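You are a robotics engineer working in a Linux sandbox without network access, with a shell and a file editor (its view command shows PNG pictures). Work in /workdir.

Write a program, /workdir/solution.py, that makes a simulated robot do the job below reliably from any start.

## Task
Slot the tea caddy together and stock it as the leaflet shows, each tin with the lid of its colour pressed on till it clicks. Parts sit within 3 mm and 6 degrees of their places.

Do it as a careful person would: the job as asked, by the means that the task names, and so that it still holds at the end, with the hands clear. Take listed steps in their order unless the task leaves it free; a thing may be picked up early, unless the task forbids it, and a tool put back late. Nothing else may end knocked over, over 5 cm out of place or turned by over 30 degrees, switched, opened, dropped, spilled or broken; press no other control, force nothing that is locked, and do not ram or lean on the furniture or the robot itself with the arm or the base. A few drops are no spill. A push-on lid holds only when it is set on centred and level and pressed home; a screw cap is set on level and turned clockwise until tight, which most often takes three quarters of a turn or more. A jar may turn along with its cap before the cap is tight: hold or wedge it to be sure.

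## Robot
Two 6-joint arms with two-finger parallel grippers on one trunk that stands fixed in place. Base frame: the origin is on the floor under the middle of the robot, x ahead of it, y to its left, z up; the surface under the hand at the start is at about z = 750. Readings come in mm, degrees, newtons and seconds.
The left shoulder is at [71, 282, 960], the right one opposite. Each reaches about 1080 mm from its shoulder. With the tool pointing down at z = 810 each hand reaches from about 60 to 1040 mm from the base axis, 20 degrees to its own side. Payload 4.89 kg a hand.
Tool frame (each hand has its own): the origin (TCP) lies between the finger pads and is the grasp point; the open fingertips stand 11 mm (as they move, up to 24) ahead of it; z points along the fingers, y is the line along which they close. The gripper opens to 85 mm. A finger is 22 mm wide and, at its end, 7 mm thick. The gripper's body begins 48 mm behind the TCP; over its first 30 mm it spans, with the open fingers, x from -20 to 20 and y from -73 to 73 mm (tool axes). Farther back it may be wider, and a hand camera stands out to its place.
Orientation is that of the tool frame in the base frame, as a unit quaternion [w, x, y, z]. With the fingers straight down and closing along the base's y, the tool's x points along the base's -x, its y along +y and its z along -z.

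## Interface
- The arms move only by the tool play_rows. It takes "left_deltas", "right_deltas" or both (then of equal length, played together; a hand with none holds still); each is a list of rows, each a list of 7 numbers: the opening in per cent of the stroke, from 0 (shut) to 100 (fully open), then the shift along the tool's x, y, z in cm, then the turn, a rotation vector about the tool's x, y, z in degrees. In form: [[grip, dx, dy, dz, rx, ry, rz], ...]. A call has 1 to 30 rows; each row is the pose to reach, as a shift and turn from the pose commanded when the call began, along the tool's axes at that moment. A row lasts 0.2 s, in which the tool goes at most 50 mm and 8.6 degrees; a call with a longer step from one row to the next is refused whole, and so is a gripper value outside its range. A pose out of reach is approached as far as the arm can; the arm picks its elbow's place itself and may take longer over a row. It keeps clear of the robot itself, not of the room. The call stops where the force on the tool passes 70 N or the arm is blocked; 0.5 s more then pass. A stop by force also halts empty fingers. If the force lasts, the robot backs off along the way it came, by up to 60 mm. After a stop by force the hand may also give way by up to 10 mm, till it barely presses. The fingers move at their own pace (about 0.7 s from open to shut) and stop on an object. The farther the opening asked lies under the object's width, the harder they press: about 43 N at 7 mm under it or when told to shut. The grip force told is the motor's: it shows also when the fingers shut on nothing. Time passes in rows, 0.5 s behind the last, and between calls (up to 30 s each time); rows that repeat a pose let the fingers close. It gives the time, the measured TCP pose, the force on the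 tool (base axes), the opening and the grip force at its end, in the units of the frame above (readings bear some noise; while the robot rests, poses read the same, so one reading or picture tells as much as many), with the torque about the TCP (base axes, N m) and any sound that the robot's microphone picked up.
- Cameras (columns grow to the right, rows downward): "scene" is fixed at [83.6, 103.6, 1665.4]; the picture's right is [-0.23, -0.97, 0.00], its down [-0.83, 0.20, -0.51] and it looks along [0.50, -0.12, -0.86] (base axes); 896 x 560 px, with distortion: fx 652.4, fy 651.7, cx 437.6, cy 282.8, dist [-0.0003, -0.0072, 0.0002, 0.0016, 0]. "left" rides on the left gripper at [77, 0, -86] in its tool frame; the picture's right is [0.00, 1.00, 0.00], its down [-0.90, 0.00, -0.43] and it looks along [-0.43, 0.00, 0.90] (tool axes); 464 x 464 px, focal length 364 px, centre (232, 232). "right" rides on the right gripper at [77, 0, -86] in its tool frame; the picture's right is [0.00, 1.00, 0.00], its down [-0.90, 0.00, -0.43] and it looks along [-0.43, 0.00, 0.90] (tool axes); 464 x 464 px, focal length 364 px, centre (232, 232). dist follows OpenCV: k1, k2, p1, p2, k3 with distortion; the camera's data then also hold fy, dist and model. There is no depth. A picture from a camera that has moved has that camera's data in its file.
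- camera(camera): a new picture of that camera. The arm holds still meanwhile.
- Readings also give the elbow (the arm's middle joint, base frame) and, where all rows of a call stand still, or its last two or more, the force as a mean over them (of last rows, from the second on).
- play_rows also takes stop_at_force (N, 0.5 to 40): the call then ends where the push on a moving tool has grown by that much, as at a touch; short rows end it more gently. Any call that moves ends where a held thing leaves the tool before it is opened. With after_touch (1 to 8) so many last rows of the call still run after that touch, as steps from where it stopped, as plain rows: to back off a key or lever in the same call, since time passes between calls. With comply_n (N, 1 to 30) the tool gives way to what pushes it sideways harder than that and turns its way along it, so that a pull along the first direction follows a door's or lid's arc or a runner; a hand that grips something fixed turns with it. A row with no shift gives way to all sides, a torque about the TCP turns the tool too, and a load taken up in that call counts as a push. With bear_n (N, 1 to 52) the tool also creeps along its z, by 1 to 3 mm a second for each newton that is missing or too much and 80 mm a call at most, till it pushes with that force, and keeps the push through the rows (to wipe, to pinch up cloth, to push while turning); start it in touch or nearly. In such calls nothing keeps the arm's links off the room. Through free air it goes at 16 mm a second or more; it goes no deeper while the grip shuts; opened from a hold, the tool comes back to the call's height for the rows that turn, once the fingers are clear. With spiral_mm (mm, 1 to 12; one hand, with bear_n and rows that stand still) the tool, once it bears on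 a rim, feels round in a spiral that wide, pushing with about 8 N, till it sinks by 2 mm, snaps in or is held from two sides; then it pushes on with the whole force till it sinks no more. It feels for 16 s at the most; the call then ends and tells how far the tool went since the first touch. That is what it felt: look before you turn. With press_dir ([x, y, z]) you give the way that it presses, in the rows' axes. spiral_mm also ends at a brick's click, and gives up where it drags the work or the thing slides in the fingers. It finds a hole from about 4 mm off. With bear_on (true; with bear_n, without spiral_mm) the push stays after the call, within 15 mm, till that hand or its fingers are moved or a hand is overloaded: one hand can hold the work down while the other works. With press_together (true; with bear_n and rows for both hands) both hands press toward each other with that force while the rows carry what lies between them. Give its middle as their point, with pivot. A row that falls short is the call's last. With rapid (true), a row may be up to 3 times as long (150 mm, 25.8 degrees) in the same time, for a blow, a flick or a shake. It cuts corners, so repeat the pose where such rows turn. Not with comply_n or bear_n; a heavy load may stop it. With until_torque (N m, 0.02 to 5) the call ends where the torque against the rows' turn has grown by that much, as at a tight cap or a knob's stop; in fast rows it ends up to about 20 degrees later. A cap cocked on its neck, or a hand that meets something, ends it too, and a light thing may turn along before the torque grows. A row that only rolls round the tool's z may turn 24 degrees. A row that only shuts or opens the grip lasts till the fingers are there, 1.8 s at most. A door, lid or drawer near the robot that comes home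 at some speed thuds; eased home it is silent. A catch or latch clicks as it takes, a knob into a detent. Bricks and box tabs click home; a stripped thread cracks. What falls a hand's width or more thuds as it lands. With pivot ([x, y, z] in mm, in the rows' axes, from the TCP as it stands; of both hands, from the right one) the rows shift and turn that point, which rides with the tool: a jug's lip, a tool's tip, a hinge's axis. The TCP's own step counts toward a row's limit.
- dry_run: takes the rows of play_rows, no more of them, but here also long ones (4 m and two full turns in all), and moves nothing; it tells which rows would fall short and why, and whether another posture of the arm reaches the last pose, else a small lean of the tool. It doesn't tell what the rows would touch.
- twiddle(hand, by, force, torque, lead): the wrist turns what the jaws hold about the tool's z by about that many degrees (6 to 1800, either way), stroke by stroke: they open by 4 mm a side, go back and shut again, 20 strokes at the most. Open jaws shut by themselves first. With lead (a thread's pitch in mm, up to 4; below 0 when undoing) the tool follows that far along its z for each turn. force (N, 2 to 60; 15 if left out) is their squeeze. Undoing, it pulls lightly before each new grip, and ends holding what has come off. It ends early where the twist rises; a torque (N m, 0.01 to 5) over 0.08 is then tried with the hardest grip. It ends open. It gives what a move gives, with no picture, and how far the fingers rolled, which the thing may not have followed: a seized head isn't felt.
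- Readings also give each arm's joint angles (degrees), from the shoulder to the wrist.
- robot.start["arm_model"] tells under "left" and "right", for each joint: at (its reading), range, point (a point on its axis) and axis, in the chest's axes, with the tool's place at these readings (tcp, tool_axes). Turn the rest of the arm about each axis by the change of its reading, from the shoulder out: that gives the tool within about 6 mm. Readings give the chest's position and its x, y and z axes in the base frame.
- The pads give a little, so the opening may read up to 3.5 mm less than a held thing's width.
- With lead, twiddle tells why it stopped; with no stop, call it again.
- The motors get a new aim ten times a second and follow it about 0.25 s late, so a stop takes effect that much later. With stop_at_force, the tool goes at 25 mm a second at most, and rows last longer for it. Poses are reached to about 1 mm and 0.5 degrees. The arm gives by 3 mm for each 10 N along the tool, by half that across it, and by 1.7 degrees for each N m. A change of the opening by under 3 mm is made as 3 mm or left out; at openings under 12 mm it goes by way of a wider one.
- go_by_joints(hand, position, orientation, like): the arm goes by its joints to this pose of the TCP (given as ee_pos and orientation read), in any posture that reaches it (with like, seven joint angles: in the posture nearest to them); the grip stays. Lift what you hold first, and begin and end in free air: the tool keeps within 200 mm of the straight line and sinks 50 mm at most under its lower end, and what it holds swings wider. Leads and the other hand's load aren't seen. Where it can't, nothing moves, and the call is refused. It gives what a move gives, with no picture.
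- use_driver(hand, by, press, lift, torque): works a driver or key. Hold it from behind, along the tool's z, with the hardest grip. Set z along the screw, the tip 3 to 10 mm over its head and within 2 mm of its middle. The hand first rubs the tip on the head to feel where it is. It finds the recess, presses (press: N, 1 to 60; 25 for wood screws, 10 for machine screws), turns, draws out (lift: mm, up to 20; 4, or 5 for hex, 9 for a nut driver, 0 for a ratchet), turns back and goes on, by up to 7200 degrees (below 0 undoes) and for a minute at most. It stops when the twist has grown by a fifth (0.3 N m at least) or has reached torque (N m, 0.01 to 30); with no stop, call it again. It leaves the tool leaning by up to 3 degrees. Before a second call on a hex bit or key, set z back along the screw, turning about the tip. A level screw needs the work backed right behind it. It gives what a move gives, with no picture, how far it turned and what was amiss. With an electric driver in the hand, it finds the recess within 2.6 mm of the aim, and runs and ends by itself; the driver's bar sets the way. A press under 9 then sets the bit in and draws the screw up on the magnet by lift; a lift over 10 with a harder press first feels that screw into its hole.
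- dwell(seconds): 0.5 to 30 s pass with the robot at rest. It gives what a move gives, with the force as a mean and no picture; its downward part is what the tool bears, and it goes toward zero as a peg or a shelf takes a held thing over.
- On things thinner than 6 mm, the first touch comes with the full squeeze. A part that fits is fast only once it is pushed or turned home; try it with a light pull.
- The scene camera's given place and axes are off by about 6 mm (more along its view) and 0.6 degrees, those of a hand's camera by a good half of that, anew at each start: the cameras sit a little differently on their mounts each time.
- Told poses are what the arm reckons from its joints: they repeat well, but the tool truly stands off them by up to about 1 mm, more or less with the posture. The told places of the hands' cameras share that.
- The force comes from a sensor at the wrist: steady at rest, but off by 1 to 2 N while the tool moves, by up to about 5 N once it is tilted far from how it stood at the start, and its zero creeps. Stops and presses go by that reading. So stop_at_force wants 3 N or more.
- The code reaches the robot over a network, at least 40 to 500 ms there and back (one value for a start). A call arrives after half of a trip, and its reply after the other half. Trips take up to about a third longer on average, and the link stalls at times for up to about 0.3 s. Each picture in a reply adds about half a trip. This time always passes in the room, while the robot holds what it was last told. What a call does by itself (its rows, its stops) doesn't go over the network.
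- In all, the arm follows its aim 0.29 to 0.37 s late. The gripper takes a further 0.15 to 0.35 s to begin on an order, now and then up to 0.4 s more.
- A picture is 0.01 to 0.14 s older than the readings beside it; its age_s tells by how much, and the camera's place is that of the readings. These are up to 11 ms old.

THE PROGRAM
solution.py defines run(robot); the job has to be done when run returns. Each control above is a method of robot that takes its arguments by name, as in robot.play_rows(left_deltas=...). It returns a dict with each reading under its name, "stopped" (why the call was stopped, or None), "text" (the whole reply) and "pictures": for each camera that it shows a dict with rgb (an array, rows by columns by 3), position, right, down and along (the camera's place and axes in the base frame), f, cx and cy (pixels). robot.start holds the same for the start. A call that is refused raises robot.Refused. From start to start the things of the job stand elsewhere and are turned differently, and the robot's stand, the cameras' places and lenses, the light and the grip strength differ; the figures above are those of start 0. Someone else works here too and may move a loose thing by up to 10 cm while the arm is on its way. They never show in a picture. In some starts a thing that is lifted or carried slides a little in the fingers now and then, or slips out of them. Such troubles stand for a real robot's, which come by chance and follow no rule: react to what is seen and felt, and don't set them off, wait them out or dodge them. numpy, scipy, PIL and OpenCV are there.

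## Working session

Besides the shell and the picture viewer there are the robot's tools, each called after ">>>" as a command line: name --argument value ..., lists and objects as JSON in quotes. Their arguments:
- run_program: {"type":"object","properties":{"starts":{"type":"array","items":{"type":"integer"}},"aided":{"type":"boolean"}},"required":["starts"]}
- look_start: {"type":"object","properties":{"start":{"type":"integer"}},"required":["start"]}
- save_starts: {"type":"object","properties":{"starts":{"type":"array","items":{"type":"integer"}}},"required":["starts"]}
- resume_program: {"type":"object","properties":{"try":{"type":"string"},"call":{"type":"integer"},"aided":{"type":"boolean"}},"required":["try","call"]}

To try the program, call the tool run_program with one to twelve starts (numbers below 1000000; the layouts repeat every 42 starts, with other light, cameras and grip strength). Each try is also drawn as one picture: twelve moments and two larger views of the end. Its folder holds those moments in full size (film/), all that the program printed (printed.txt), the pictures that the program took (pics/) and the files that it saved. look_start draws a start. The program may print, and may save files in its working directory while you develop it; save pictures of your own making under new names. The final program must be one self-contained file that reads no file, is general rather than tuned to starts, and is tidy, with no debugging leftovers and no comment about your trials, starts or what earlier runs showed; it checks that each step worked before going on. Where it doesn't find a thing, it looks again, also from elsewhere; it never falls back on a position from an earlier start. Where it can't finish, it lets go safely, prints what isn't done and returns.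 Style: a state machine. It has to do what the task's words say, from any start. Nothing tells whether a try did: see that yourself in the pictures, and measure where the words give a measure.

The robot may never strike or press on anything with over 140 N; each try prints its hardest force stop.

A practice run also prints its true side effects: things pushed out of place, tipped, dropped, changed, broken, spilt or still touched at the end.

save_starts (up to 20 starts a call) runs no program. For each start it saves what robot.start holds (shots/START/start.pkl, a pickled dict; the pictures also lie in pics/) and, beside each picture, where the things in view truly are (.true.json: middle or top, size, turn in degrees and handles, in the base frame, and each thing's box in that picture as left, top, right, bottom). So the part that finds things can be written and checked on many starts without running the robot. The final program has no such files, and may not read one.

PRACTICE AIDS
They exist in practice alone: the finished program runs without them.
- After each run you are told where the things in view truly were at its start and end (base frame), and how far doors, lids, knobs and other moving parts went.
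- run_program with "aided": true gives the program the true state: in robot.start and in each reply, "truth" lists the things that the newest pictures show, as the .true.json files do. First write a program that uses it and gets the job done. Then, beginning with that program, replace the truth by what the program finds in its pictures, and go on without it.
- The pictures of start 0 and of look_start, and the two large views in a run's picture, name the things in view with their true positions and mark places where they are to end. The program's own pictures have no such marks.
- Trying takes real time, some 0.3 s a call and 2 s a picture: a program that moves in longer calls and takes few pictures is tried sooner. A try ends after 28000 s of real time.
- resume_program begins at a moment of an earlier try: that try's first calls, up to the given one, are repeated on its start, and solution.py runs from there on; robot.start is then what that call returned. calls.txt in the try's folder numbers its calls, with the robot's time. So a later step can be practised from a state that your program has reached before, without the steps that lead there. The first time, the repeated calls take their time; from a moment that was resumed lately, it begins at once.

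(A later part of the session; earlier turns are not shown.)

```bash
cd /workdir && cat src/c_arm.py; cat dev/L.py; cat dev/hook.py
```

```text
# ---------------------------------------------------------------- the arms

class Trouble(Exception):
    """A step did not work out; the state machine decides how to go on."""


class NoWay(Trouble):
    """An arm cannot get to where it should."""


class Lost(Trouble):
    """A fixture has been searched for in vain."""


UPPER_ARM, FOREARM, WRIST_SIDE, WRIST_AHEAD, WRIST_TO_TCP = 425.0, 392.2, 134.0, 100.0, 242.0
REACH = (156.0, 803.0)
ROLL_LIMIT = 168.0
ARM_MARGIN = 12.0
ROW_SHIFT, ROW_TURN, CALL_ROWS = 40.0, 7.5, 30


class Arm:
    """One arm: its kinematics, the room that it takes up, and its moves."""

    def __init__(self, robot, hand, readings):
        self.robot, self.hand, self.readings = robot, hand, readings
        self.side = 1 if hand == "left" else -1
        self.shoulder = np.add(readings["chest position"], robot.start["arm_model"][hand]["point"][0])
        self.offsets, self.shift = [], np.zeros(3)
        self.note_offset(robot.start["pictures"][hand])
        self.aim = self.tool
        self.grip = min(self.opening, STROKE)
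        self.load, self.heard = None, []
        self.mount, self.grey = np.zeros(6), None
        self.calibrated, self.parked, self.barred = False, False, []

    @property
    def reading(self):
        w, x, y, z = self.readings[self.hand + "_orientation"]
        return pose(self.readings[self.hand + "_ee_pos"], Rotation.from_quat([x, y, z, w]).as_matrix())

    @property
    def tool(self):
        """The measured pose, in the frame in which the cameras' pictures are read."""
        return shifted(self.reading, np.median(self.offsets, 0) + self.shift)

    def note_offset(self, picture):
        self.offsets.append(picture["position"] - apply(self.reading, CAMERA_MOUNT[:3, 3]))

    @property
    def opening(self):
        return self.readings[self.hand + "_opening"]

    @property
    def force(self):
        return np.array(self.readings[self.hand + "_force"])

    def posture(self, poses):
        """For tool poses: how far within reach they are, the swing and roll angles, and balls that fill the links."""
        poses = np.asarray(poses).reshape(-1, 4, 4)
        x, z = poses[:, :3, 0], poses[:, :3, 2]
        wrist = poses[:, :3, 3] - WRIST_TO_TCP * z - self.shoulder
        radius = np.hypot(wrist[:, 0], wrist[:, 1])
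        swing = np.arctan2(wrist[:, 1], wrist[:, 0]) + self.side * np.arcsin(np.minimum(WRIST_SIDE / radius, 1))
        out = np.stack([np.cos(swing), np.sin(swing), 0 * swing], -1)
        left = np.cross(Z, out)
        ahead = unit(np.cross(z, left))
        roll = np.degrees(np.arctan2((x * np.cross(z, ahead)).sum(1), -(x * ahead).sum(1)))
        outward = self.side * left
        second = wrist - WRIST_AHEAD * ahead
        first = second + WRIST_SIDE * outward
        span = np.linalg.norm(first, axis=1)
        along = np.clip((UPPER_ARM ** 2 - FOREARM ** 2 + span ** 2) / (2 * span), -UPPER_ARM, UPPER_ARM)
        elbow = unit(first) * along[:, None] + np.cross(unit(first), left) * np.sqrt(UPPER_ARM ** 2 - along ** 2)[:, None]
        reachable = ((span > REACH[0]) & (span < REACH[1]) & (np.abs(roll) < ROLL_LIMIT) & (radius > WRIST_SIDE + 45)
                     & (np.abs((z * left).sum(1)) < 0.9) & (np.abs(swing) < np.radians(160)))
        balls = [(0 * elbow, 70)] + [(elbow * s - 138 * outward, 68 if s in (0, 1) else 52) for s in np.linspace(0, 1, 7)]
        balls += [(elbow, 66)] + [(elbow + (first - elbow) * s, 44) for s in np.linspace(0.15, 0.85, 6)]
        balls += [(first + 25 * outward, 52), (first - 50 * outward, 44), (second - 25 * ahead, 50), (second, 50),
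                  (wrist - 25 * z, 50), (wrist, 50), (wrist + 60 * z, 44)]
        centres = np.stack([centre for centre, _ in balls], 1) + self.shoulder
        for barred in self.barred:
            reachable &= np.linalg.norm(centres - barred, axis=2).max(1) > 25
        within = np.where(reachable, np.minimum(span - REACH[0], REACH[1] - span), 0)
        return within, np.degrees(swing), roll, centres, np.array([r for _, r in balls], float)

    def solids(self, T=None):
        """The room that this arm takes up, now or at T, as the other arm has to mind it."""
        T = self.aim if T is None else T
        _, _, _, centres, radii = self.posture(T)
        balls = [drum(r, -r, r).moved(pose(c)) for c, r in zip(centres[0], radii)]
        return balls + [box((-60, -80, -160), (100, 80, 30)).moved(T)]

    def perches(self):
        """Poses in which the arm may wait, the usual one first."""
        for height, bearing, radius in itertools.product((1120, 1250), (40, 25, 10, 0, -15, -30, 65, 90), (300, 380)):
            way = turn(Z * self.side * bearing) @ X
            yield pose(self.shoulder * (1, 1, 0) + radius * way + height * Z, hand_down(heading(way)))

    def keeps_off(self, T, solids, margin=0.0):
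        """Whether at T both the links and the hand have room to spare."""
        return self.arm_clearance(T, solids)[0] > margin and self.hand_clearance(T, self.swept(), solids)[0] > 22

    def arm_clearance(self, poses, solids):
        """For each pose, the room to spare round the links; far below zero where it is out of reach."""
        poses = np.asarray(poses).reshape(-1, 4, 4)
        within, _, _, centres, radii = self.posture(poses)
        spare = (nearest(centres[:, 3:], solids, 130.0) - radii[3:]).min(1)
        marks = np.array([[0, 0, 0], [0, 45, -60], [0, -45, -60], [70, 0, -97], [-25, 0, -100], [0, 0, -150]], float)
        hand = marks @ poses[:, :3, :3].transpose(0, 2, 1) + poses[:, None, :3, 3]
        hand = np.concatenate([hand, centres[:, -3:]], 1)
        gaps = np.linalg.norm(hand[:, :, None] - centres[:, None, :8], axis=-1) - radii[:8] - 40
        return np.where(within > 0, np.min([spare, gaps.min((1, 2)), within + ARM_MARGIN / 2], 0) - ARM_MARGIN, -1000.0)

    @staticmethod
    def hand_clearance(poses, points, solids):
        """For each pose, the least distance of these points of the tool frame from the solids."""
        poses = np.asarray(poses).reshape(-1, 4, 4)
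        parts = [poses[i:i + 12] for i in range(0, len(poses), 12)]
        return np.concatenate([nearest(points @ p[:, :3, :3].transpose(0, 2, 1) + p[:, None, :3, 3], solids, 30.0).min(1)
                               for p in parts])

    def leg(self, A, B, step=ROW_SHIFT):
        """Poses from A to B, a row apart. The hand swings round the way that the wrist's range allows."""
        _, swing, roll, _, _ = self.posture([A, B])
        _, _, z, w = Rotation.from_matrix(B[:3, :3] @ A[:3, :3].T).as_quat()
        expected = swing[1] - swing[0] + roll[1] - roll[0]
        yaw = expected + wrap(2 * np.degrees(np.arctan2(z, w)) - expected)
        rest = turn_of(A[:3, :3].T @ turn(-Z * yaw) @ B[:3, :3])
        way = B[:3, 3] - A[:3, 3]
        rate = np.linalg.norm(Z * yaw + A[:3, :3] @ rest)
        count = int(np.ceil(max(np.linalg.norm(way) / step, rate / ROW_TURN, 1)))
        return [pose(A[:3, 3] + s * way, turn(Z * yaw * s) @ A[:3, :3] @ turn(rest * s))
                for s in np.linspace(0, 1, count + 1)[1:]]

    def swept(self):
        """Points of the hand and of what it holds, in the tool frame."""
        points = hand_points(round(self.opening))
        if self.load is not None:
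            points = np.vstack([points, apply(self.load.in_hand, self.load.shape.skin)])
        return points

    def route(self, goal, solids, start=None, points=None):
        """Poses to pass on a free way to goal, or None."""
        start = self.aim if start is None else start
        points = self.swept() if points is None else points
        ends = np.array([start, goal])
        need_hand = np.minimum(self.hand_clearance(ends, points, solids) - 0.5, 18.0)
        need_arm = min(self.arm_clearance(ends, solids).min() - 1, 0.0)
        if self.arm_clearance(goal, solids)[0] < -ARM_MARGIN / 2:
            return None

        def free(A, B):
            path = np.array([A] + self.leg(A, B, 12.0))
            if np.abs(np.diff(self.posture(path)[2])).max() > 90:
                return False
            if A is start and need_arm < -100:
                path = path[np.argmax(self.posture(path)[0] > 0):]
            if self.arm_clearance(path, solids).min() < max(need_arm, -100):
                return False
            away = np.linalg.norm(path[:, None, :3, 3] - ends[:, :3, 3], axis=-1)
            need = np.minimum((need_hand + 0.15 * np.maximum(away - 70, 0)).min(1), 18.0)
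            return (self.hand_clearance(path, points, solids) >= need).all()

        def exits(T, height):
            rise = max(height - T[2, 3], 0.0)
            inward = unit((self.shoulder - T[:3, 3]) * (1, 1, 0))
            for way in (Z, Z + 0.35 * inward, T[:3, 2] / min(T[2, 2], -0.5), Z + inward, Z - 0.5 * inward):
                yield shifted(T, rise * way)

        if free(start, goal):
            return [goal]
        for height in (900.0, 960.0, 1030.0, 1110.0):
            up = next((T for T in exits(start, height) if free(start, T)), None)
            over = next((T for T in exits(goal, height) if free(T, goal)), None)
            if up is None or over is None:
                continue
            if free(up, over):
                return [up, over, goal]
            for bearing, radius in itertools.product((30, 55, 5), (520, 380)):
                middle = self.shoulder + turn(-Z * self.side * bearing) @ (radius * X)
                middle[2] = height + 40
                first, second = pose(middle, up[:3, :3]), pose(middle, over[:3, :3])
                if free(up, first) and free(first, second) and free(second, over):
                    return [up, first, second, over, goal]
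        return None

    def play(self, poses, grip=None, **options):
        """One call of rows through these poses. Returns why it stopped, or None."""
        self.grip = self.grip if grip is None else min(grip, STROKE)
        steps = [inv(self.aim) @ T for T in poses]
        rows = [[100 * self.grip / STROKE, *map(float, D[:3, 3] / 10), *map(float, turn_of(D))] for D in steps]
        reply = self.robot.play_rows(**{self.hand + "_deltas": rows}, **options)
        self.readings.update(reply)
        self.heard += re.findall(r"heard: (.*)", reply["text"])
        stopped, tool = reply["stopped"], self.tool
        if stopped and "row's line" in stopped:
            line = [between(A, B, s) for A, B in zip([self.aim] + poses, poses) for s in np.linspace(0, 1, 21)]
            self.aim = min(line, key=lambda T: sum(apart(T, tool)))
        else:
            self.aim = tool if stopped else poses[-1]
        return stopped

    def heard_click(self):
        return any("snap" in sound or "click" in sound for sound in self.heard)

    def settle(self):
        """In free air the arm stands where it was sent; if it does not, go on from where it is."""
        gap, angle = apart(self.aim, self.tool)
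        if gap > 1.6 or angle > 0.8:
            self.play([self.aim] * 2)
            gap, angle = apart(self.aim, self.tool)
            if gap > 1.6 or angle > 0.8:
                self.aim = self.tool

    def move(self, *goals, grip=None, step=ROW_SHIFT):
        """Goes through the poses in free air, easing into each."""
        for _ in range(2):
            path = []
            for A, B in zip((self.aim,) + goals, goals):
                if max(apart(A, B)) > 0.05 or B is goals[-1]:
                    leg = self.leg(A, B, step)
                    path += leg[:-1] + [between(([A] + leg)[-2], B, 0.7), B]
            while path:
                count = min(len(path), CALL_ROWS)
                while np.abs(np.cumsum([apart(A, B)[1] for A, B in zip([self.aim] + path, path[:count])]))[-1] > 170:
                    count -= 1
                stopped = self.play(path[:count], grip)
                path = path[count:]
                self.check_load()
                if stopped:
                    raise Trouble(f"the {self.hand} arm {stopped}")
            self.settle()
            if apart(self.aim, goals[-1])[0] < 0.01:
                return
            goals = goals[-1:]
        if apart(self.tool, goals[-1])[0] > 3:
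            self.fall_short(goals[-1])

    def bar(self, goal):
        """Notes a posture that the arm has turned out not to get to, so that the next plan does not count on it."""
        self.barred.append(self.posture(goal)[3][0])

    def fall_short(self, goal):
        self.bar(goal)
        self.aim = self.tool
        raise Trouble(f"the {self.hand} arm fell short of its goal")

    def holds(self, width, slack=0.0):
        """Whether the fingers have stopped on something of about that width, which may lie askew between them."""
        return width - min(6.0, 0.6 * width) < self.opening < width + 3 + 1.5 * slack

    def check_load(self):
        if self.load is not None and not self.holds(self.load.width):
            raise Trouble(f"the {self.load.name} slipped out of the fingers")

        self.play([self.aim], opening)

    def feel(self, *goals, force, step):
        """Goes through the poses until the push has grown by force. Returns whether it touched."""
        path, stopped = [T for A, B in zip((self.aim,) + goals, goals) for T in self.leg(A, B, step)], None
        while path and not stopped:
            stopped, path = self.play(path[:CALL_ROWS], stop_at_force=force), path[CALL_ROWS:]
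            self.check_load()
        if "robot's body" in (stopped or "") or not stopped and apart(self.aim, self.tool)[0] > 4 + np.linalg.norm(self.force) / 2:
            self.fall_short(goals[-1])
        return bool(stopped)

    def grope(self, radius):
        """Bears down lightly and feels round in a spiral until what is held sinks in."""
        down = self.aim[:3, :3].T @ -Z
        self.play([self.aim] * 2, bear_n=10, spiral_mm=radius, press_dir=[float(v) for v in down])
        self.aim = self.tool
        self.check_load()

    def picture(self):
        picture = self.robot.camera(camera=self.hand)["pictures"][self.hand]
        self.note_offset(picture)
        view = View({**picture, "position": picture["position"] + self.shift}, self)
        if apart(self.aim, view.tool)[0] < 1.6:
            self.aim = between(self.aim, view.tool, 0.3)
        return view

import glob,pickle,json,sys,types,time
src=''.join(open(f).read() for f in sorted(glob.glob('/workdir/src/[a-z]_*.py')))
open('/tmp/allsrc.py','w').write(src)
exec(compile(src,'/tmp/allsrc.py','exec'))
from grid import grid
from PIL import Image
np.set_printoptions(suppress=True,precision=2,linewidth=170)
U=np.array([.7071,-.7071,0]);V=np.array([.7071,.7071,0])
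def rundir(n): return glob.glob(f'/workdir/runs/{int(n):03d}_*')[0]
def fake(hand='left'): return types.SimpleNamespace(mount=np.zeros(6),calibrated=False,tool=None,opening=85,hand=hand,load=None)
def gam(im,g=.65): return (255*(im/255.)**g).astype(np.uint8)
def overlay(view,items,zoom=1,size=None,centre=None,hiders=(),col=(0,255,255)):
    im=cv2.resize(gam(view.rgb),None,fx=zoom,fy=zoom,interpolation=cv2.INTER_CUBIC)
    for shape,T in items:
        p,w=shape.edges(T,view,hiders)
        for u in view.project(apply(T,p)):
            x,y=((u+.5)*zoom-.5).round().astype(int)
            im[max(y,0):y+1+(zoom>1.9),max(x,0):x+1+(zoom>1.9)]=col
    if size:
        c=(view.project(items[0][1][:3,3] if centre is None else centre)*zoom).astype(int)
        im=cv2.getRectSubPix(im,(size,size),(float(c[0]),float(c[1])))
    return im
def ruled(view,o,ex,ey,w,h,s,step=5):
    a,b=np.meshgrid((np.arange(w)-w/2)*s,(np.arange(h)-h/2)*s)
    uv=view.project(np.asarray(o,float)+a[...,None]*ex+b[...,None]*ey).astype(np.float32)
    im=gam(cv2.remap(view.rgb,uv,None,cv2.INTER_CUBIC))
    for k in range(-600,601,step):
        x=int(round(w/2+k/s));y=int(round(h/2+k/s))
        cv2.line(im,(x,h-8),(x,h),(255,255,0),1);cv2.putText(im,str(k),(x-8,h-12),0,.3,(255,255,0))
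        cv2.line(im,(0,y),(8,y),(255,255,0),1);cv2.putText(im,str(k),(10,y+3),0,.3,(255,255,0))
        for j in range(-600,601,step): cv2.circle(im,(x,int(round(h/2+j/s))),0,(0,255,255),1)
    return im
def shot(s):
    d=pickle.load(open(f'/workdir/shots/{s}/start.pkl','rb'))
    t=json.load(open(f'/workdir/shots/{s}/pics/000_scene.true.json'))['things']
    vs={'scene':View(d['pictures']['scene'])}
    for h in HANDS:
        a=fake(h);w,x,y,z=d[h+'_orientation'];a.tool=pose(d[h+'_ee_pos'],Rotation.from_quat([x,y,z,w]).as_matrix());vs[h]=View(d['pictures'][h],a)
    return d,t,vs
class Mock:
    Refused=RuntimeError
    def __init__(self,s):
        self.start=pickle.load(open(f'/workdir/shots/{s}/start.pkl','rb'));self.r={k:v for k,v in self.start.items() if k!='pictures'};self.calls=0
        self.T={h:pose(self.r[h+'_ee_pos'],Rotation.from_quat(np.roll(self.r[h+'_orientation'],-1)).as_matrix()) for h in HANDS}
    def play_rows(self,left_deltas=None,right_deltas=None,**o):
        h='left' if left_deltas else 'right';rows=left_deltas or right_deltas;r=np.array(rows[-1]);self.calls+=1
        self.T[h]=nudged(self.T[h],np.r_[r[1:4]*10,r[4:]]);self.r['clock']+=.2*len(rows)+.8
        self.r[h+'_ee_pos']=self.T[h][:3,3];self.r[h+'_orientation']=np.roll(Rotation.from_matrix(self.T[h][:3,:3]).as_quat(),1);self.r[h+'_opening']=r[0]*.85
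        return dict(self.r,stopped=None,text='')
    def camera(self,camera):
        p=dict(self.start['pictures'][camera])
        if camera!='scene':
            C=self.T[camera]@CAMERA_MOUNT;p.update(position=C[:3,3],right=C[:3,0],down=C[:3,1],along=C[:3,2])
        return dict(pictures={camera:p})
def load(run,s):
    d=pickle.load(open(f'/workdir/runs/{int(run):03d}_start{s}/log.pkl','rb'));a=fake();a.mount=d['mount'];a.calibrated=True;vs=[]
    for rgb,told,focal,centre,op in d['views']:
        a.opening=op;v=View(dict(rgb=rgb,position=told[:3,3],right=told[:3,0],down=told[:3,1],along=told[:3,2],f=focal[0],cx=centre[0]+.5,cy=centre[1]+.5),a);vs.append(v)
    d['truth']=json.load(open(f'/workdir/shots/{s%42}/pics/000_scene.true.json'))['things']
    return d,a,vs
def state(run,s,name):
    import io
    f=name if '/' in name else glob.glob(f'/workdir/runs/{int(run):03d}_start{s}/state_{name}*')[0]
    SH={k:v for k,v in globals().items() if isinstance(v,Shape)}
    class Ld(pickle.Unpickler):
        def persistent_load(self,k): return None if k=='robot' else SH.get(k) or globals()[k]
    j=Ld(open(f,'rb')).load()[0]
    for p in j.cell.parts: p.__dict__.setdefault('lost_at',None);p.__dict__.setdefault('seen',True)
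    for a in j.cell.arms: a.__dict__.setdefault('barred',[]);a.__dict__.setdefault('grey',None)
    for p in j.steps: p.__dict__.setdefault('leeway',1.7)
    for v in j.views: v.__dict__.setdefault('held',[])
    return j
def pic(run,s,n,cell):
    f=sorted(glob.glob(f'/workdir/runs/{int(run):03d}_start{s}/pics/*.png'));f=[x for x in f if not x.split('/')[-1].startswith('000')][n]
    j=json.load(open(f[:-4]+'.json'));j['rgb']=np.array(Image.open(f));a=cell.left if 'left' in f else cell.right
    j['position']=np.array(j['position'])+a.shift
    return View(j,a)
def picn(run,s,n,cell):
    f=glob.glob(f'/workdir/runs/{int(run):03d}_start{s}/pics/{n:03d}_*.png')[0]
    j=json.load(open(f[:-4]+'.json'));j['rgb']=np.array(Image.open(f));a=cell.left if 'left' in f else cell.right
    j['position']=np.array(j['position'])+a.shift
    return View(j,a)
def calls(run,s,lo=0,hi=9999):
    return [(int(x.split('/')[-1][:3]),x.split('/')[-1][4]) for x in sorted(glob.glob(f'/workdir/runs/{int(run):03d}_start{s}/pics/*.png')) if lo<=int(x.split('/')[-1][:3])<=hi]
def sheet(ims,cols=3,f='/workdir/dev/o.png'):
    ims=list(ims)
    while len(ims)%cols: ims.append(ims[0]*0)
    Image.fromarray(np.vstack([np.hstack(ims[i:i+cols]) for i in range(0,len(ims),cols)])).save(f)
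def snaps(view,shape,T,hid,zoom=3,size=700,centre=None,reach=2.5):
    im=cv2.resize(gam(view.rgb),None,fx=zoom,fy=zoom,interpolation=cv2.INTER_CUBIC)
    p,w=shape.edges(T,view,hid);uv,n=project_edges(view,T,p,w);o,wt=view.snap(uv,n,reach)
    for u,k,d,q in zip(uv,n,o,wt):
        a=tuple(((u+.5)*zoom-.5).round().astype(int));b=tuple(((u+k*d+.5)*zoom-.5).round().astype(int))
        col=(255,0,255) if q<=.15 else (0,255,0) if abs(d)<.9 else (255,0,0)
        cv2.line(im,a,b,col,1);cv2.circle(im,a,1,col,-1)
    c=view.project(T[:3,3] if centre is None else centre)*zoom
    return cv2.getRectSubPix(im,(size,size),(float(c[0]),float(c[1])))
def nth(run,s,n,cell):
    f=sorted((x for x in glob.glob(f'/workdir/runs/{int(run):03d}_start{s}/pics/*.png') if not x.split('/')[-1].startswith('000')),key=lambda x:int(x.split('/')[-1].split('_')[0]))[n-1]
    j=json.load(open(f[:-4]+'.json'));j['rgb']=np.array(Image.open(f));a=cell.left if 'left' in f else cell.right
    j['position']=np.array(j['position'])+a.shift
    v=View(j,a);v.held=[];v.tool=v.told@inv(CAMERA_MOUNT);return v

# ======== development only
import pickle, time, traceback, os, io
SHAPES = {k: v for k, v in globals().items() if isinstance(v, Shape)}
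CLASSES = {c.__name__: c for c in (Job, Step, Cell, Thing, Arm, View, Solid, Grasp, Plan, Trouble, NoWay)}
View.__getstate__ = lambda self: {k: v for k, v in self.__dict__.items() if k != 'clear'}
class Saver(pickle.Pickler):
    def persistent_id(self, o):
        if isinstance(o, Shape): return next(k for k, v in SHAPES.items() if v is o)
        if isinstance(o, type) and CLASSES.get(o.__name__) is o: return o.__name__
        if o is ROBOT: return 'robot'
class Loader(pickle.Unpickler):
    def persistent_load(self, k): return ROBOT if k == 'robot' else SHAPES.get(k) or CLASSES[k]
LOG = []
def log(*a): LOG.append(' '.join(str(x) for x in a))
def r1(v): return np.round(np.asarray(v, float), 1).tolist()
class Counter:
    def __init__(self, robot): self.robot, self.start, self.Refused, self.n, self.pics = robot, robot.start, robot.Refused, 0, 0
    def __getattr__(self, name):
        def call(**kw):
            self.n += 1; self.pics += name == 'camera'
            r = getattr(self.robot, name)(**kw)
            if r.get('stopped') and "row's line" not in r['stopped'] or 'spiral_mm' in kw: log('   STOP', self.n, r['stopped'], [l[:150] for l in r['text'].split('\n') if 'spiral' in l or 'felt' in l])
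            if name != 'camera': open('trace.txt', 'a').write(f"#{self.n} {name} {[(k, v) for k, v in kw.items() if 'deltas' not in k]}\n" + '\n'.join(l for l in r.get('text', '').split('\n') if not re.match(r'(left|right)_(joint|elbow|orient|moment)|chest', l)) + '\n')
            for h in re.findall(r"heard: (.*)", r.get('text', '')): log('   heard', self.n, h)
            return r
        return call
def spy(cls, name, show):
    f = getattr(cls, name)
    def g(*a, **k):
        pre = show(*a, **k); r = f(*a, **k); m = pre(r)
        if m: log('  ', name, *m)
        return r
    setattr(cls, name, g)
def _fit(c, t, vs):
    return lambda r: (t.name, len(vs), round(r[1], 2), r1(apart(r[0], t.T)))
spy(Cell, 'fit_level', lambda c, t, T, vs, play=None: lambda r: (len(vs), round(r[1], 2), r1(apart(r[0], T))))
spy(Cell, 'balance', lambda c, a, vs: lambda r: (a.hand, round(a.grey, 3)))
def _follow(c, t, vs):
    T = t.T
    return lambda r: (not r or apart(T, t.T)[0] > .8) and (t.name, r, r1(apart(T, t.T)))
def _held(c, t, v):
    def f(r):
        if r is None: return ('NONE',)
        p = pose(12 * Z); D = inv(p) @ r @ inv(t.in_hand) @ p
        return r1([D[0, 3], D[2, 3], turn_of(D)[1]]),
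    return f
spy(Cell, 'fit', _fit); spy(Cell, 'follow', _follow); spy(Cell, 'fit_held', _held)
spy(Cell, 'find', lambda c, t, vs: lambda r: (t.name, len(vs), round(r[1], 2), r[0] is not None and (r1(apply(inv(c.table.T), r[0][:3, 3])), round(angle_between(r[0][:3, 2], Z)))))
spy(Cell, 'amiss', lambda c, ps, vs: lambda r: [p.name for p in r])
spy(Cell, 'relocate', lambda c, a, t: (lambda T: lambda r: (t.name, r1(apart(T, t.T))))(t.T))
spy(Cell, 'calibrate', lambda c, a: lambda r: (a.hand, r1(a.mount), r1(a.shift)))
spy(Arm, 'feel', lambda a, *g, force, step: lambda r: (r or force > 8) and (force, r, r1(a.tool[2, 3] - (JOB.destination @ inv(a.load.in_hand) if a.load else g[-1])[2, 3]), r1(a.force)))
_sc = slot_contrast
def slot_contrast(*a):
    r = _sc(*a); log('   slot', r and round(r, 3)); return r
_bs = busyness
def busyness(*a):
    r = _bs(*a); log('   busy', r and round(r, 1)); return r
RESUME = None
STOP_AT = None
SAVE_AT = ('sight', 'choose', 'carry', 'check', 'recover', 'find_stock', 'review', 'finish')
def _guard(f):
    def g(self, state):
        def h():
            try: return state()
            except ValueError: log(traceback.format_exc()[-700:]); print('VALUEERROR'); raise
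        return f(self, h)
    return g
Job.advance = _guard(Job.advance)
def run(robot):
    global ROBOT, JOB
    ROBOT = Counter(robot); odd = []
    if RESUME:
        job, name, ROBOT.n = Loader(open(RESUME, 'rb')).load(); state = getattr(job, name)
        for p in job.cell.parts: p.__dict__.setdefault('lost_at', None)
        if 'PATCH' in globals(): state = PATCH(job) or state
    else:
        job = Job(ROBOT); state = job.find_caddy
    JOB = job
    try:
        for _ in range(MOST_STATES):
            if not state: break
            name = state.__name__
            job.cell.readings.pop('pictures', None)
            if name in SAVE_AT or name == STOP_AT:
                if not isinstance(job.trouble, (str, type(None))): job.trouble = str(job.trouble)
                Saver(open(f'state_{ROBOT.n:03d}_{name}.pkl', 'wb')).dump((job, name, ROBOT.n))
            if name == STOP_AT: break
            if name in ('sight', 'survey', 'recover', 'press', 'slide', 'shove', 'replan', 'put_back', 'review', 'finish', 'find_caddy'):
                log(name, job.thing and job.thing.name, f'call {ROBOT.n} pic {ROBOT.pics} t {job.cell.readings["clock"]:.0f}', job.trouble if name in ('recover', 'survey') else '')
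                if name not in ('sight', 'slide', 'review', 'finish') and ROBOT.n > 25: odd.append(f'{name}@{ROBOT.n}')
            if 'BEFORE' in globals(): state = BEFORE(job, name) or state
            state = job.advance(state)
            if name == 'choose' and job.plan: log('   plan', job.plan.arm.hand, 'final' if job.final else 'STOPOVER', round(job.plan.cost, 1), 'lean', round(angle_between((job.thing.T @ job.plan.grasp.tool)[:3, 2], -Z)), 'open', job.plan.opening)
            if name == 'check' and job.final and job.thing.T is not None: log('   error', r1(job.step.error(job.thing.T)), job.step.done)
            open('log.txt', 'w').write('\n'.join(LOG) + '\n')
    except Exception:
        print(traceback.format_exc()[-900:])
    print(ROBOT.n, 'calls', *odd[:14])
```

```bash
cd /workdir && head -c 6000 runs/036_start146/log.txt; echo; sed -n 30,60p runs/036_start146/calls.txt | cut -c1-260
```

```text
find_caddy None call 0 pic 0 t 0 
   calibrate left [-1.3, -0.5, 5.0, -0.3, -0.1, 0.0] [0.0, 0.0, 0.0]
survey None call 18 pic 9 t 36 None
   balance left -0.042
   find green lid 16 0.86 ([660.1, 251.8, -0.0], 0)
   find red lid 16 0.81 ([614.6, 477.9, 0.0], 0)
   find yellow lid 16 0.82 ([481.7, 32.6, 4.3], 7)
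   find green tin 16 0.73 ([489.7, 213.3, 6.0], 0)
   find red tin 16 0.82 ([615.5, 152.3, 6.0], 0)
   find yellow tin 16 0.71 ([412.1, 120.7, 6.0], 0)
   find white pot 16 0.92 ([457.7, 433.5, 0.0], 0)
   find brown pot 16 0.88 ([495.8, 348.6, 3.0], 9)
   find blue pot 16 0.84 ([412.8, 322.3, 6.0], 0)
   find white name clip 16 0.46 ([655.7, 29.7, -0.0], 0)
   find white name clip 17 0.57 ([656.4, 28.8, -0.0], 0)
   find white name clip 18 0.57 ([656.2, 28.7, -0.0], 0)
   find white name clip 19 0.6 ([656.4, 28.6, -0.0], 0)
   find brown name clip 19 0.73 ([318.5, 28.3, -1.6], 0)
   find blue name clip 19 0.78 ([507.3, 134.6, 3.9], 4)
survey None call 42 pic 20 t 111 None
recover None call 46 pic 20 t 129 the left arm fell short of its goal
sight short wall call 47 pic 20 t 131 
   fit short wall 1 0.89 [0.7, 0.3]
recover short wall call 49 pic 21 t 136 the short wall cannot be got at
sight short wall call 50 pic 21 t 151 
   fit short wall 1 0.93 [0.1, 0.1]
recover short wall call 52 pic 22 t 153 the short wall cannot be got at
sight short wall call 53 pic 22 t 168 
   fit short wall 1 0.92 [0.0, 0.0]
recover short wall call 55 pic 23 t 170 the short wall cannot be got at
sight short wall call 56 pic 23 t 188 
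   fit short wall 1 0.92 [0.1, 0.0]
recover short wall call 58 pic 24 t 190 the short wall cannot be got at
sight short wall call 59 pic 24 t 204 
   fit short wall 1 0.89 [0.3, 0.4]
recover short wall call 61 pic 25 t 206 the short wall cannot be got at
sight short wall call 62 pic 25 t 228 
   fit short wall 1 0.89 [0.0, 0.1]
recover short wall call 64 pic 26 t 230 the short wall cannot be got at
sight short wall call 65 pic 26 t 249 
   fit short wall 1 0.89 [0.2, 0.2]
recover short wall call 67 pic 27 t 251 the short wall cannot be got at
sight short wall call 68 pic 27 t 265 
   fit short wall 1 0.87 [0.2, 0.1]
recover short wall call 70 pic 28 t 267 the short wall cannot be got at
sight short wall call 71 pic 28 t 285 
   fit short wall 1 0.92 [0.4, 0.2]
recover short wall call 73 pic 29 t 287 the short wall cannot be got at
sight short wall call 74 pic 29 t 306 
   fit short wall 1 0.89 [0.4, 0.2]
recover short wall call 76 pic 30 t 308 the short wall cannot be got at
sight short wall call 77 pic 30 t 323 
   fit short wall 1 0.91 [0.3, 0.2]
recover short wall call 79 pic 31 t 325 the short wall cannot be got at
sight short wall call 80 pic 31 t 343 
   fit short wall 1 0.89 [0.1, 0.1]
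recover short wall call 82 pic 32 t 346 the short wall cannot be got at
sight short wall call 83 pic 32 t 362 
   fit short wall 1 0.91 [0.3, 0.3]
finish short wall call 85 pic 33 t 364 

30 55.8 s camera
31 58.3 s play_rows
32 58.7 s camera
33 62.2 s play_rows
34 62.7 s camera
35 81.9 s play_rows
36 82.4 s camera
37 94.8 s play_rows
38 96.8 s play_rows
39 97.2 s camera
40 108.8 s play_rows
41 110.8 s play_rows
42 111.2 s camera
43 124.9 s play_rows
44 126.3 s play_rows
45 127.6 s play_rows
46 129.0 s play_rows
47 130.7 s play_rows
48 136.5 s play_rows
49 136.9 s camera
50 150.9 s play_rows
51 152.9 s play_rows
52 153.2 s camera
53 168.2 s play_rows
54 170.2 s play_rows
55 170.7 s camera
56 188.2 s play_rows
57 190.3 s play_rows
58 190.7 s camera
59 204.3 s play_rows
60 206.5 s play_rows
```

```bash
cd /workdir && grep -n -A14 -E '^#(41|43|44|45|46) ' runs/036_start146/trace.txt | cut -c1-220 | head -90
```

```text
234:#41 play_rows []
235-clock: 110.8
236-left_ee_pos: [757.7, 294.9, 916.4]
237-left_force: [-0.2, 0.2, 1.9]
238-left_mean force: [0.28, 0.08, 1.67]
239-left_opening: 85.0
240-left_gripper_force: 0.1
241-right_ee_pos: [289.4, -612.6, 1120.1]
242-right_force: [-0.4, 0.3, 0.4]
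243-right_mean force: [-0.38, 0.38, 0.43]
244-right_opening: 85.0
245-right_gripper_force: 0.0
246-left joints allow a turn about the tool's z of: [300.0, -40.0]
247:#43 play_rows []
248-clock: 124.9
249-left_ee_pos: [256.9, 513.6, 1033.1]
250-left_force: [0.8, -0.8, 0.7]
251-left_opening: 85.0
252-left_gripper_force: 0.0
253-left hand out of reach, approached as far as the arm can: row 23 (row 23: the arm would meet the robot's body; short by 11.0 mm and 0.0 degrees)
254-right_ee_pos: [289.4, -612.5, 1120.2]
255-right_force: [-0.8, 0.4, -1.1]
256-right_opening: 85.0
257-right_gripper_force: 0.0
258-left joints allow a turn about the tool's z of: [210.0, -130.0]
259:#44 play_rows []
260-clock: 126.3
261-left_ee_pos: [256.9, 513.7, 1033.1]
262-left_force: [0.8, -0.5, 0.8]
263-left_mean force: [0.81, -0.6, 0.67]
264-left_opening: 85.0
265-left_gripper_force: 0.0
266-right_ee_pos: [289.4, -612.5, 1120.1]
267-right_force: [-0.5, 0.4, -1.3]
268-right_mean force: [-0.59, 0.28, -1.12]
269-right_opening: 85.0
270-right_gripper_force: 0.0
271-left joints allow a turn about the tool's z of: [210.0, -130.0]
272:#45 play_rows []
273-clock: 127.6
274-left_ee_pos: [256.3, 514.5, 1033.1]
275-left_force: [0.3, -0.6, 0.6]
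276-left_opening: 85.0
277-left_gripper_force: 0.1
278-left hand out of reach, approached as far as the arm can: row 1 (row 1: the arm would meet the robot's body; short by 7.0 mm and 0.0 degrees)
279-right_ee_pos: [289.3, -612.6, 1120.2]
280-right_force: [-0.5, 0.2, -1.3]
281-right_opening: 85.0
282-right_gripper_force: 0.0
283-left joints allow a turn about the tool's z of: [210.0, -130.0]
284:#46 play_rows []
285-clock: 129.0
286-left_ee_pos: [256.4, 514.5, 1033.1]
287-left_force: [0.5, -0.6, 1.1]
288-left_mean force: [0.46, -0.64, 0.83]
289-left_opening: 85.0
290-left_gripper_force: 0.1
291-right_ee_pos: [289.3, -612.6, 1120.1]
292-right_force: [-0.7, 0.4, -1.1]
293-right_mean force: [-0.63, 0.27, -1.1]
294-right_opening: 85.0
295-right_gripper_force: 0.1
296-left joints allow a turn about the tool's z of: [210.0, -130.0]
297-#47 play_rows []
298-clock: 130.7
```

```bash
cd /workdir && awk '/sight green tin/{f=1} f' runs/036_start151/log.txt | cut -c1-230 | head -150; cat runs/036_start151/printed.txt | cut -c1-600
```

```text
sight green tin call 205 pic 59 t 437 
   fit green tin 1 0.84 [0.4, 0.0]
   plan left STOPOVER 6.5 lean 15 open 63.0
   fit_level 1 0.86 [0.4, 0.0]
   fit green tin 2 0.77 [0.2, 0.0]
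   fit_held [0.7, 0.2, -0.2]
   feel 6 True 0.0 [-0.2, 0.4, 0.7]
   fit green tin 1 0.87 [0.6, 0.0]
sight white name clip call 221 pic 63 t 472 
   fit white name clip 1 0.9 [0.2, 0.1]
   slot None
   slot 0.006
   plan left final 10.0 lean 28 open 22.0
   fit_level 1 0.94 [0.9, 0.2]
   fit white name clip 2 0.87 [0.1, 0.2]
   fit_held [0.5, -0.5, 0.2]
   feel 6 True 0.5 [0.3, -0.1, 2.3]
   feel 25 True 0.3 [0.8, -0.3, 3.0]
   fit_level 1 0.99 [1.0, 0.0]
   fit white name clip 1 1.0 [0.8, 0.3]
   error [1.0, 0.0, 0.0] True
sight brown name clip call 238 pic 67 t 507 
   fit brown name clip 1 0.95 [0.2, 0.7]
   slot None
   slot 0.031
   plan left final 5.9 lean 0 open 22.0
   fit_level 1 0.83 [0.5, 0.5]
   fit brown name clip 2 0.9 [0.1, 0.3]
   fit_held [-0.5, 0.1, 1.0]
   feel 6 True 0.2 [-0.6, 0.0, 1.3]
   feel 25 True -0.2 [0.4, -0.4, 1.6]
   fit_level 1 0.66 [0.3, 0.0]
   fit brown name clip 1 0.65 [0.8, 0.9]
   fit_level 2 0.76 [0.3, 0.1]
   fit brown name clip 2 0.76 [0.7, 0.5]
   error [0.3, -0.0, 0.1] True
sight blue name clip call 258 pic 72 t 551 
   fit blue name clip 1 1.0 [0.5, 1.3]
   slot None
   slot 0.012
   plan left final 6.6 lean 15 open 22.0
   fit_level 1 0.89 [1.0, 2.0]
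   fit blue name clip 2 0.91 [0.7, 2.8]
   fit_held [0.8, 1.8, 1.6]
   feel 6 True 1.2 [0.0, -0.3, 1.4]
   feel 25 True 0.3 [0.3, -0.3, 2.0]
   fit_level 1 1.0 [0.7, 0.2]
   fit blue name clip 1 1.0 [0.5, 0.6]
   error [0.7, -0.0, 0.2] True
sight green tin call 275 pic 76 t 587 
   fit green tin 1 0.94 [0.2, 0.0]
   plan left final 4.2 lean 0 open 63.0
   fit_level 1 0.96 [0.4, 0.0]
   fit green tin 2 0.93 [0.2, 0.0]
   STOP 282 stopped in row 6 (left hand): the held thing left the tool; the commanded pose is now the measured one []
recover green tin call 282 pic 78 t 603 the green tin slipped out of the fingers
sight green tin call 283 pic 78 t 604 
   fit green tin 1 0.99 [0.7, 0.0]
   plan left final 4.2 lean 0 open 63.0
   fit_level 1 0.97 [0.2, 0.0]
   fit green tin 2 0.96 [0.1, 0.0]
   fit_held [0.6, 0.6, -0.2]
   feel 6 True -0.1 [0.5, 0.1, 0.9]
   fit_level 1 0.84 [0.5, 0.0]
   fit green tin 1 0.8 [0.3, 0.1]
   error [0.5, 0.0, 0.0] True
sight red tin call 299 pic 82 t 636 
   fit red tin 1 0.97 [0.4, 0.0]
   plan left final 6.3 lean 0 open 59.0
   fit_level 1 0.91 [0.4, 0.0]
   fit red tin 2 0.92 [0.2, 0.0]
   fit_held [0.1, 1.1, -0.4]
   feel 6 True 0.2 [0.3, -0.1, 0.7]
   fit_level 1 0.88 [0.2, 0.0]
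   fit red tin 1 0.9 [1.3, 0.1]
   error [0.2, 0.0, 0.0] True
sight yellow tin call 315 pic 86 t 670 
   fit yellow tin 1 0.89 [0.7, 0.4]
   plan left final 11.0 lean 36 open 63.0
   fit_level 1 0.65 [0.8, 0.0]
   fit yellow tin 2 0.79 [0.1, 0.1]
   fit_held [1.3, 0.0, 0.4]
   feel 6 True 1.2 [-0.6, 1.8, 0.5]
   fit_level 1 0.75 [0.7, 0.0]
   fit yellow tin 1 0.74 [2.0, 0.1]
   error [0.7, 0.0, 0.0] True
sight green lid call 332 pic 90 t 710 
   fit green lid 1 0.88 [0.7, 0.0]
   busy None
   busy 1.2
   plan left final 17.0 lean 38 open 65.6
   fit_level 1 0.88 [0.9, 0.0]
   fit green lid 2 0.93 [0.9, 0.9]
   STOP 337 stopped in row 18 (left hand): the arm was blocked (forearm on something outside); the commanded pose is now the measured one []
   feel 8 True 20.8 [0.0, 1.0, 0.0]
recover green lid call 337 pic 92 t 722 a finger met something beside the green lid
   feel 25 False 1.7 [0.4, 1.2, 1.0]
sight green lid call 339 pic 92 t 726 
   fit green lid 1 0.89 [1.1, 0.9]
   busy None
   busy 1.4
   plan left final 16.8 lean 38 open 65.6
   fit_level 1 0.89 [0.1, 0.0]
   fit green lid 2 0.9 [0.0, 0.0]
recover green lid call 347 pic 94 t 738 the left arm fell short of its goal
recover green lid call 349 pic 94 t 743 the left arm fell short of its goal
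   feel 25 False -0.4 [0.5, 1.2, 0.8]
sight green lid call 351 pic 94 t 747 
   fit green lid 1 0.9 [0.3, 0.0]
   busy None
   busy 1.3
   plan left STOPOVER 16.2 lean 35 open 65.6
   fit_level 1 0.87 [0.2, 0.0]
   fit green lid 2 0.88 [0.1, 0.0]
   fit_held [0.3, -0.4, 0.2]
   feel 6 True 0.4 [0.5, 0.8, 1.8]
sight green lid call 367 pic 97 t 782 
   fit green lid 1 0.98 [0.6, 0.0]
   busy None
   busy 1.0
   plan left final 7.1 lean 0 open 65.6
   fit_level 1 0.99 [0.1, 0.0]
   fit green lid 2 0.98 [0.1, 0.0]
   fit_held [2.5, -2.0, -1.5]
   fit_level 1 0.84 [0.4, 0.0]
   feel 7 True 8.3 [-0.4, 1.0, 2.6]
   STOP 379 stopped in row 2 (left hand): it sank and bears again, or is held from two sides; the commanded pose is now the measured one []
   heard 379 snap
   feel 6 True 6.1 [-0.3, 0.4, 0.7]
   feel 22 True 5.4 [0.4, 0.4, 0.2]
   fit_level 1 0.84 [5.3, 0.0]
   fit green lid 1 0.87 [2.9, 0.5]
   fit_level 2 0.88 [5.0, 0.0]
   fit green lid 2 0.92 [3.2, 0.7]
   error [5.0, 0.0, 0.0] False
sight green lid call 387 pic 102 t 828 
   fit green lid 1 0.96 [1.1, 0.1]
   busy None
   busy 1.0
   plan left final 7.2 lean 0 open 65.6
   fit_level 1 0.86 [0.1, 0.0]
   fit green lid 2 0.92 [0.5, 1.6]
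slide green lid call 393 pic 104 t 841 
   feel 10 False 1.3 [-0.9, 0.3, -0.4]
   fit_level 1 0.82 [1.0, 0.0]
   fit green lid 1 0.87 [1.4, 2.1]
   error [1.0, 0.0, 0.0] True
sight red lid call 398 pic 105 t 847 
   fit red lid 1 0.98 [0.7, 0.0]
   busy None
Not done: yellow lid, white pot, brown pot, blue pot (the yellow lid cannot be got at).
471 calls recover@282 recover@337 recover@347 recover@349 recover@420 recover@424 recover@428 recover@432 recover@436 recover@440 recover@444 recover@448 recover@452 recover@456
```

```bash
cd /workdir && awk '/sight red lid/{f=1} f' runs/036_start151/log.txt | cut -c1-230 | head -50; grep -n -A9 -E '^#(337|344|345|346|347|348|349) ' runs/036_start151/trace.txt | grep -v right_ | cut -c1-250 | head -90
```

```text
sight red lid call 398 pic 105 t 847 
   fit red lid 1 0.98 [0.7, 0.0]
   busy None
   busy 0.9
   plan left final 9.0 lean 15 open 65.6
   fit_level 1 0.99 [0.1, 0.0]
   fit red lid 2 0.98 [0.0, 0.0]
   fit_held [1.1, -1.3, -0.3]
   fit_level 1 0.85 [0.1, 0.0]
   feel 6 True 2.2 [-0.7, 1.0, 0.9]
   heard 411 snap
   feel 22 True 0.8 [-0.7, 1.4, 0.6]
   fit_level 1 0.88 [1.2, 0.0]
   fit red lid 1 0.92 [1.6, 2.0]
   fit_level 2 0.82 [1.2, 0.0]
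   fit red lid 2 0.93 [1.1, 1.2]
   error [0.9, 0.9, 1.2] True
sight yellow lid call 417 pic 110 t 889 
   fit yellow lid 1 0.99 [0.4, 0.0]
   busy None
   busy 1.8
recover yellow lid call 420 pic 111 t 894 the yellow lid cannot be got at
   feel 25 False -1.0 [-0.1, 1.6, 0.0]
sight yellow lid call 422 pic 111 t 918 
   fit yellow lid 1 1.0 [0.2, 0.0]
   busy None
   busy 1.9
recover yellow lid call 424 pic 112 t 919 the yellow lid cannot be got at
   feel 25 False -0.5 [-0.1, 1.5, 0.2]
sight yellow lid call 426 pic 112 t 941 
   fit yellow lid 1 1.0 [0.1, 0.0]
   busy None
   busy 1.6
recover yellow lid call 428 pic 113 t 943 the yellow lid cannot be got at
   feel 25 False -0.7 [-0.1, 1.5, -0.1]
sight yellow lid call 430 pic 113 t 964 
   fit yellow lid 1 1.0 [0.2, 0.0]
   busy None
   busy 1.7
recover yellow lid call 432 pic 114 t 965 the yellow lid cannot be got at
   feel 25 False 0.4 [-0.5, 1.5, 0.7]
sight yellow lid call 434 pic 114 t 985 
   fit yellow lid 1 0.99 [0.4, 0.0]
   busy None
   busy 1.8
recover yellow lid call 436 pic 115 t 986 the yellow lid cannot be got at
   feel 25 False -0.5 [-0.7, 1.2, 0.6]
sight yellow lid call 438 pic 115 t 1006 
   fit yellow lid 1 1.0 [0.1, 0.0]
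   busy None
2785:#337 play_rows [('stop_at_force', 8)]
2786-clock: 721.9
2787-left_ee_pos: [761.6, -318.6, 804.8]
2788-left_force: [0.0, 1.0, 0.0]
2789-left_opening: 66.0
2790-left_gripper_force: 0.0
--
2869:#344 play_rows []
2870-clock: 732.2
2871-left_ee_pos: [717.9, -294.0, 845.6]
2872-left_force: [0.0, 1.2, 1.1]
2873-left_mean force: [-0.15, 1.04, 1.34]
2874-left_opening: 66.0
2875-left_gripper_force: 0.1
--
2884:#345 play_rows []
2885-clock: 733.3
2886-left_ee_pos: [718.9, -292.6, 843.7]
2887-left_force: [-0.4, 1.0, 1.5]
2888-left_opening: 66.0
2889-left_gripper_force: 0.1
--
2897:#347 play_rows [('stop_at_force', 8)]
2898-clock: 738.3
2899-left_ee_pos: [760.3, -318.7, 801.0]
2900-left_force: [0.0, 1.2, 1.3]
2901-left_opening: 66.0
2902-left_gripper_force: 0.0
--
2911:#348 play_rows []
2912-clock: 739.7
2913-left_ee_pos: [760.1, -318.8, 800.7]
2914-left_force: [0.1, 1.4, 1.5]
2915-left_mean force: [-0.04, 1.31, 1.42]
2916-left_opening: 66.0
2917-left_gripper_force: 0.0
--
2927:#349 play_rows [('stop_at_force', 25)]
2928-clock: 742.8
2929-left_ee_pos: [731.4, -301.2, 824.0]
2930-left_force: [0.4, 1.0, 1.1]
2931-left_opening: 66.0
2932-left_gripper_force: 0.0
```

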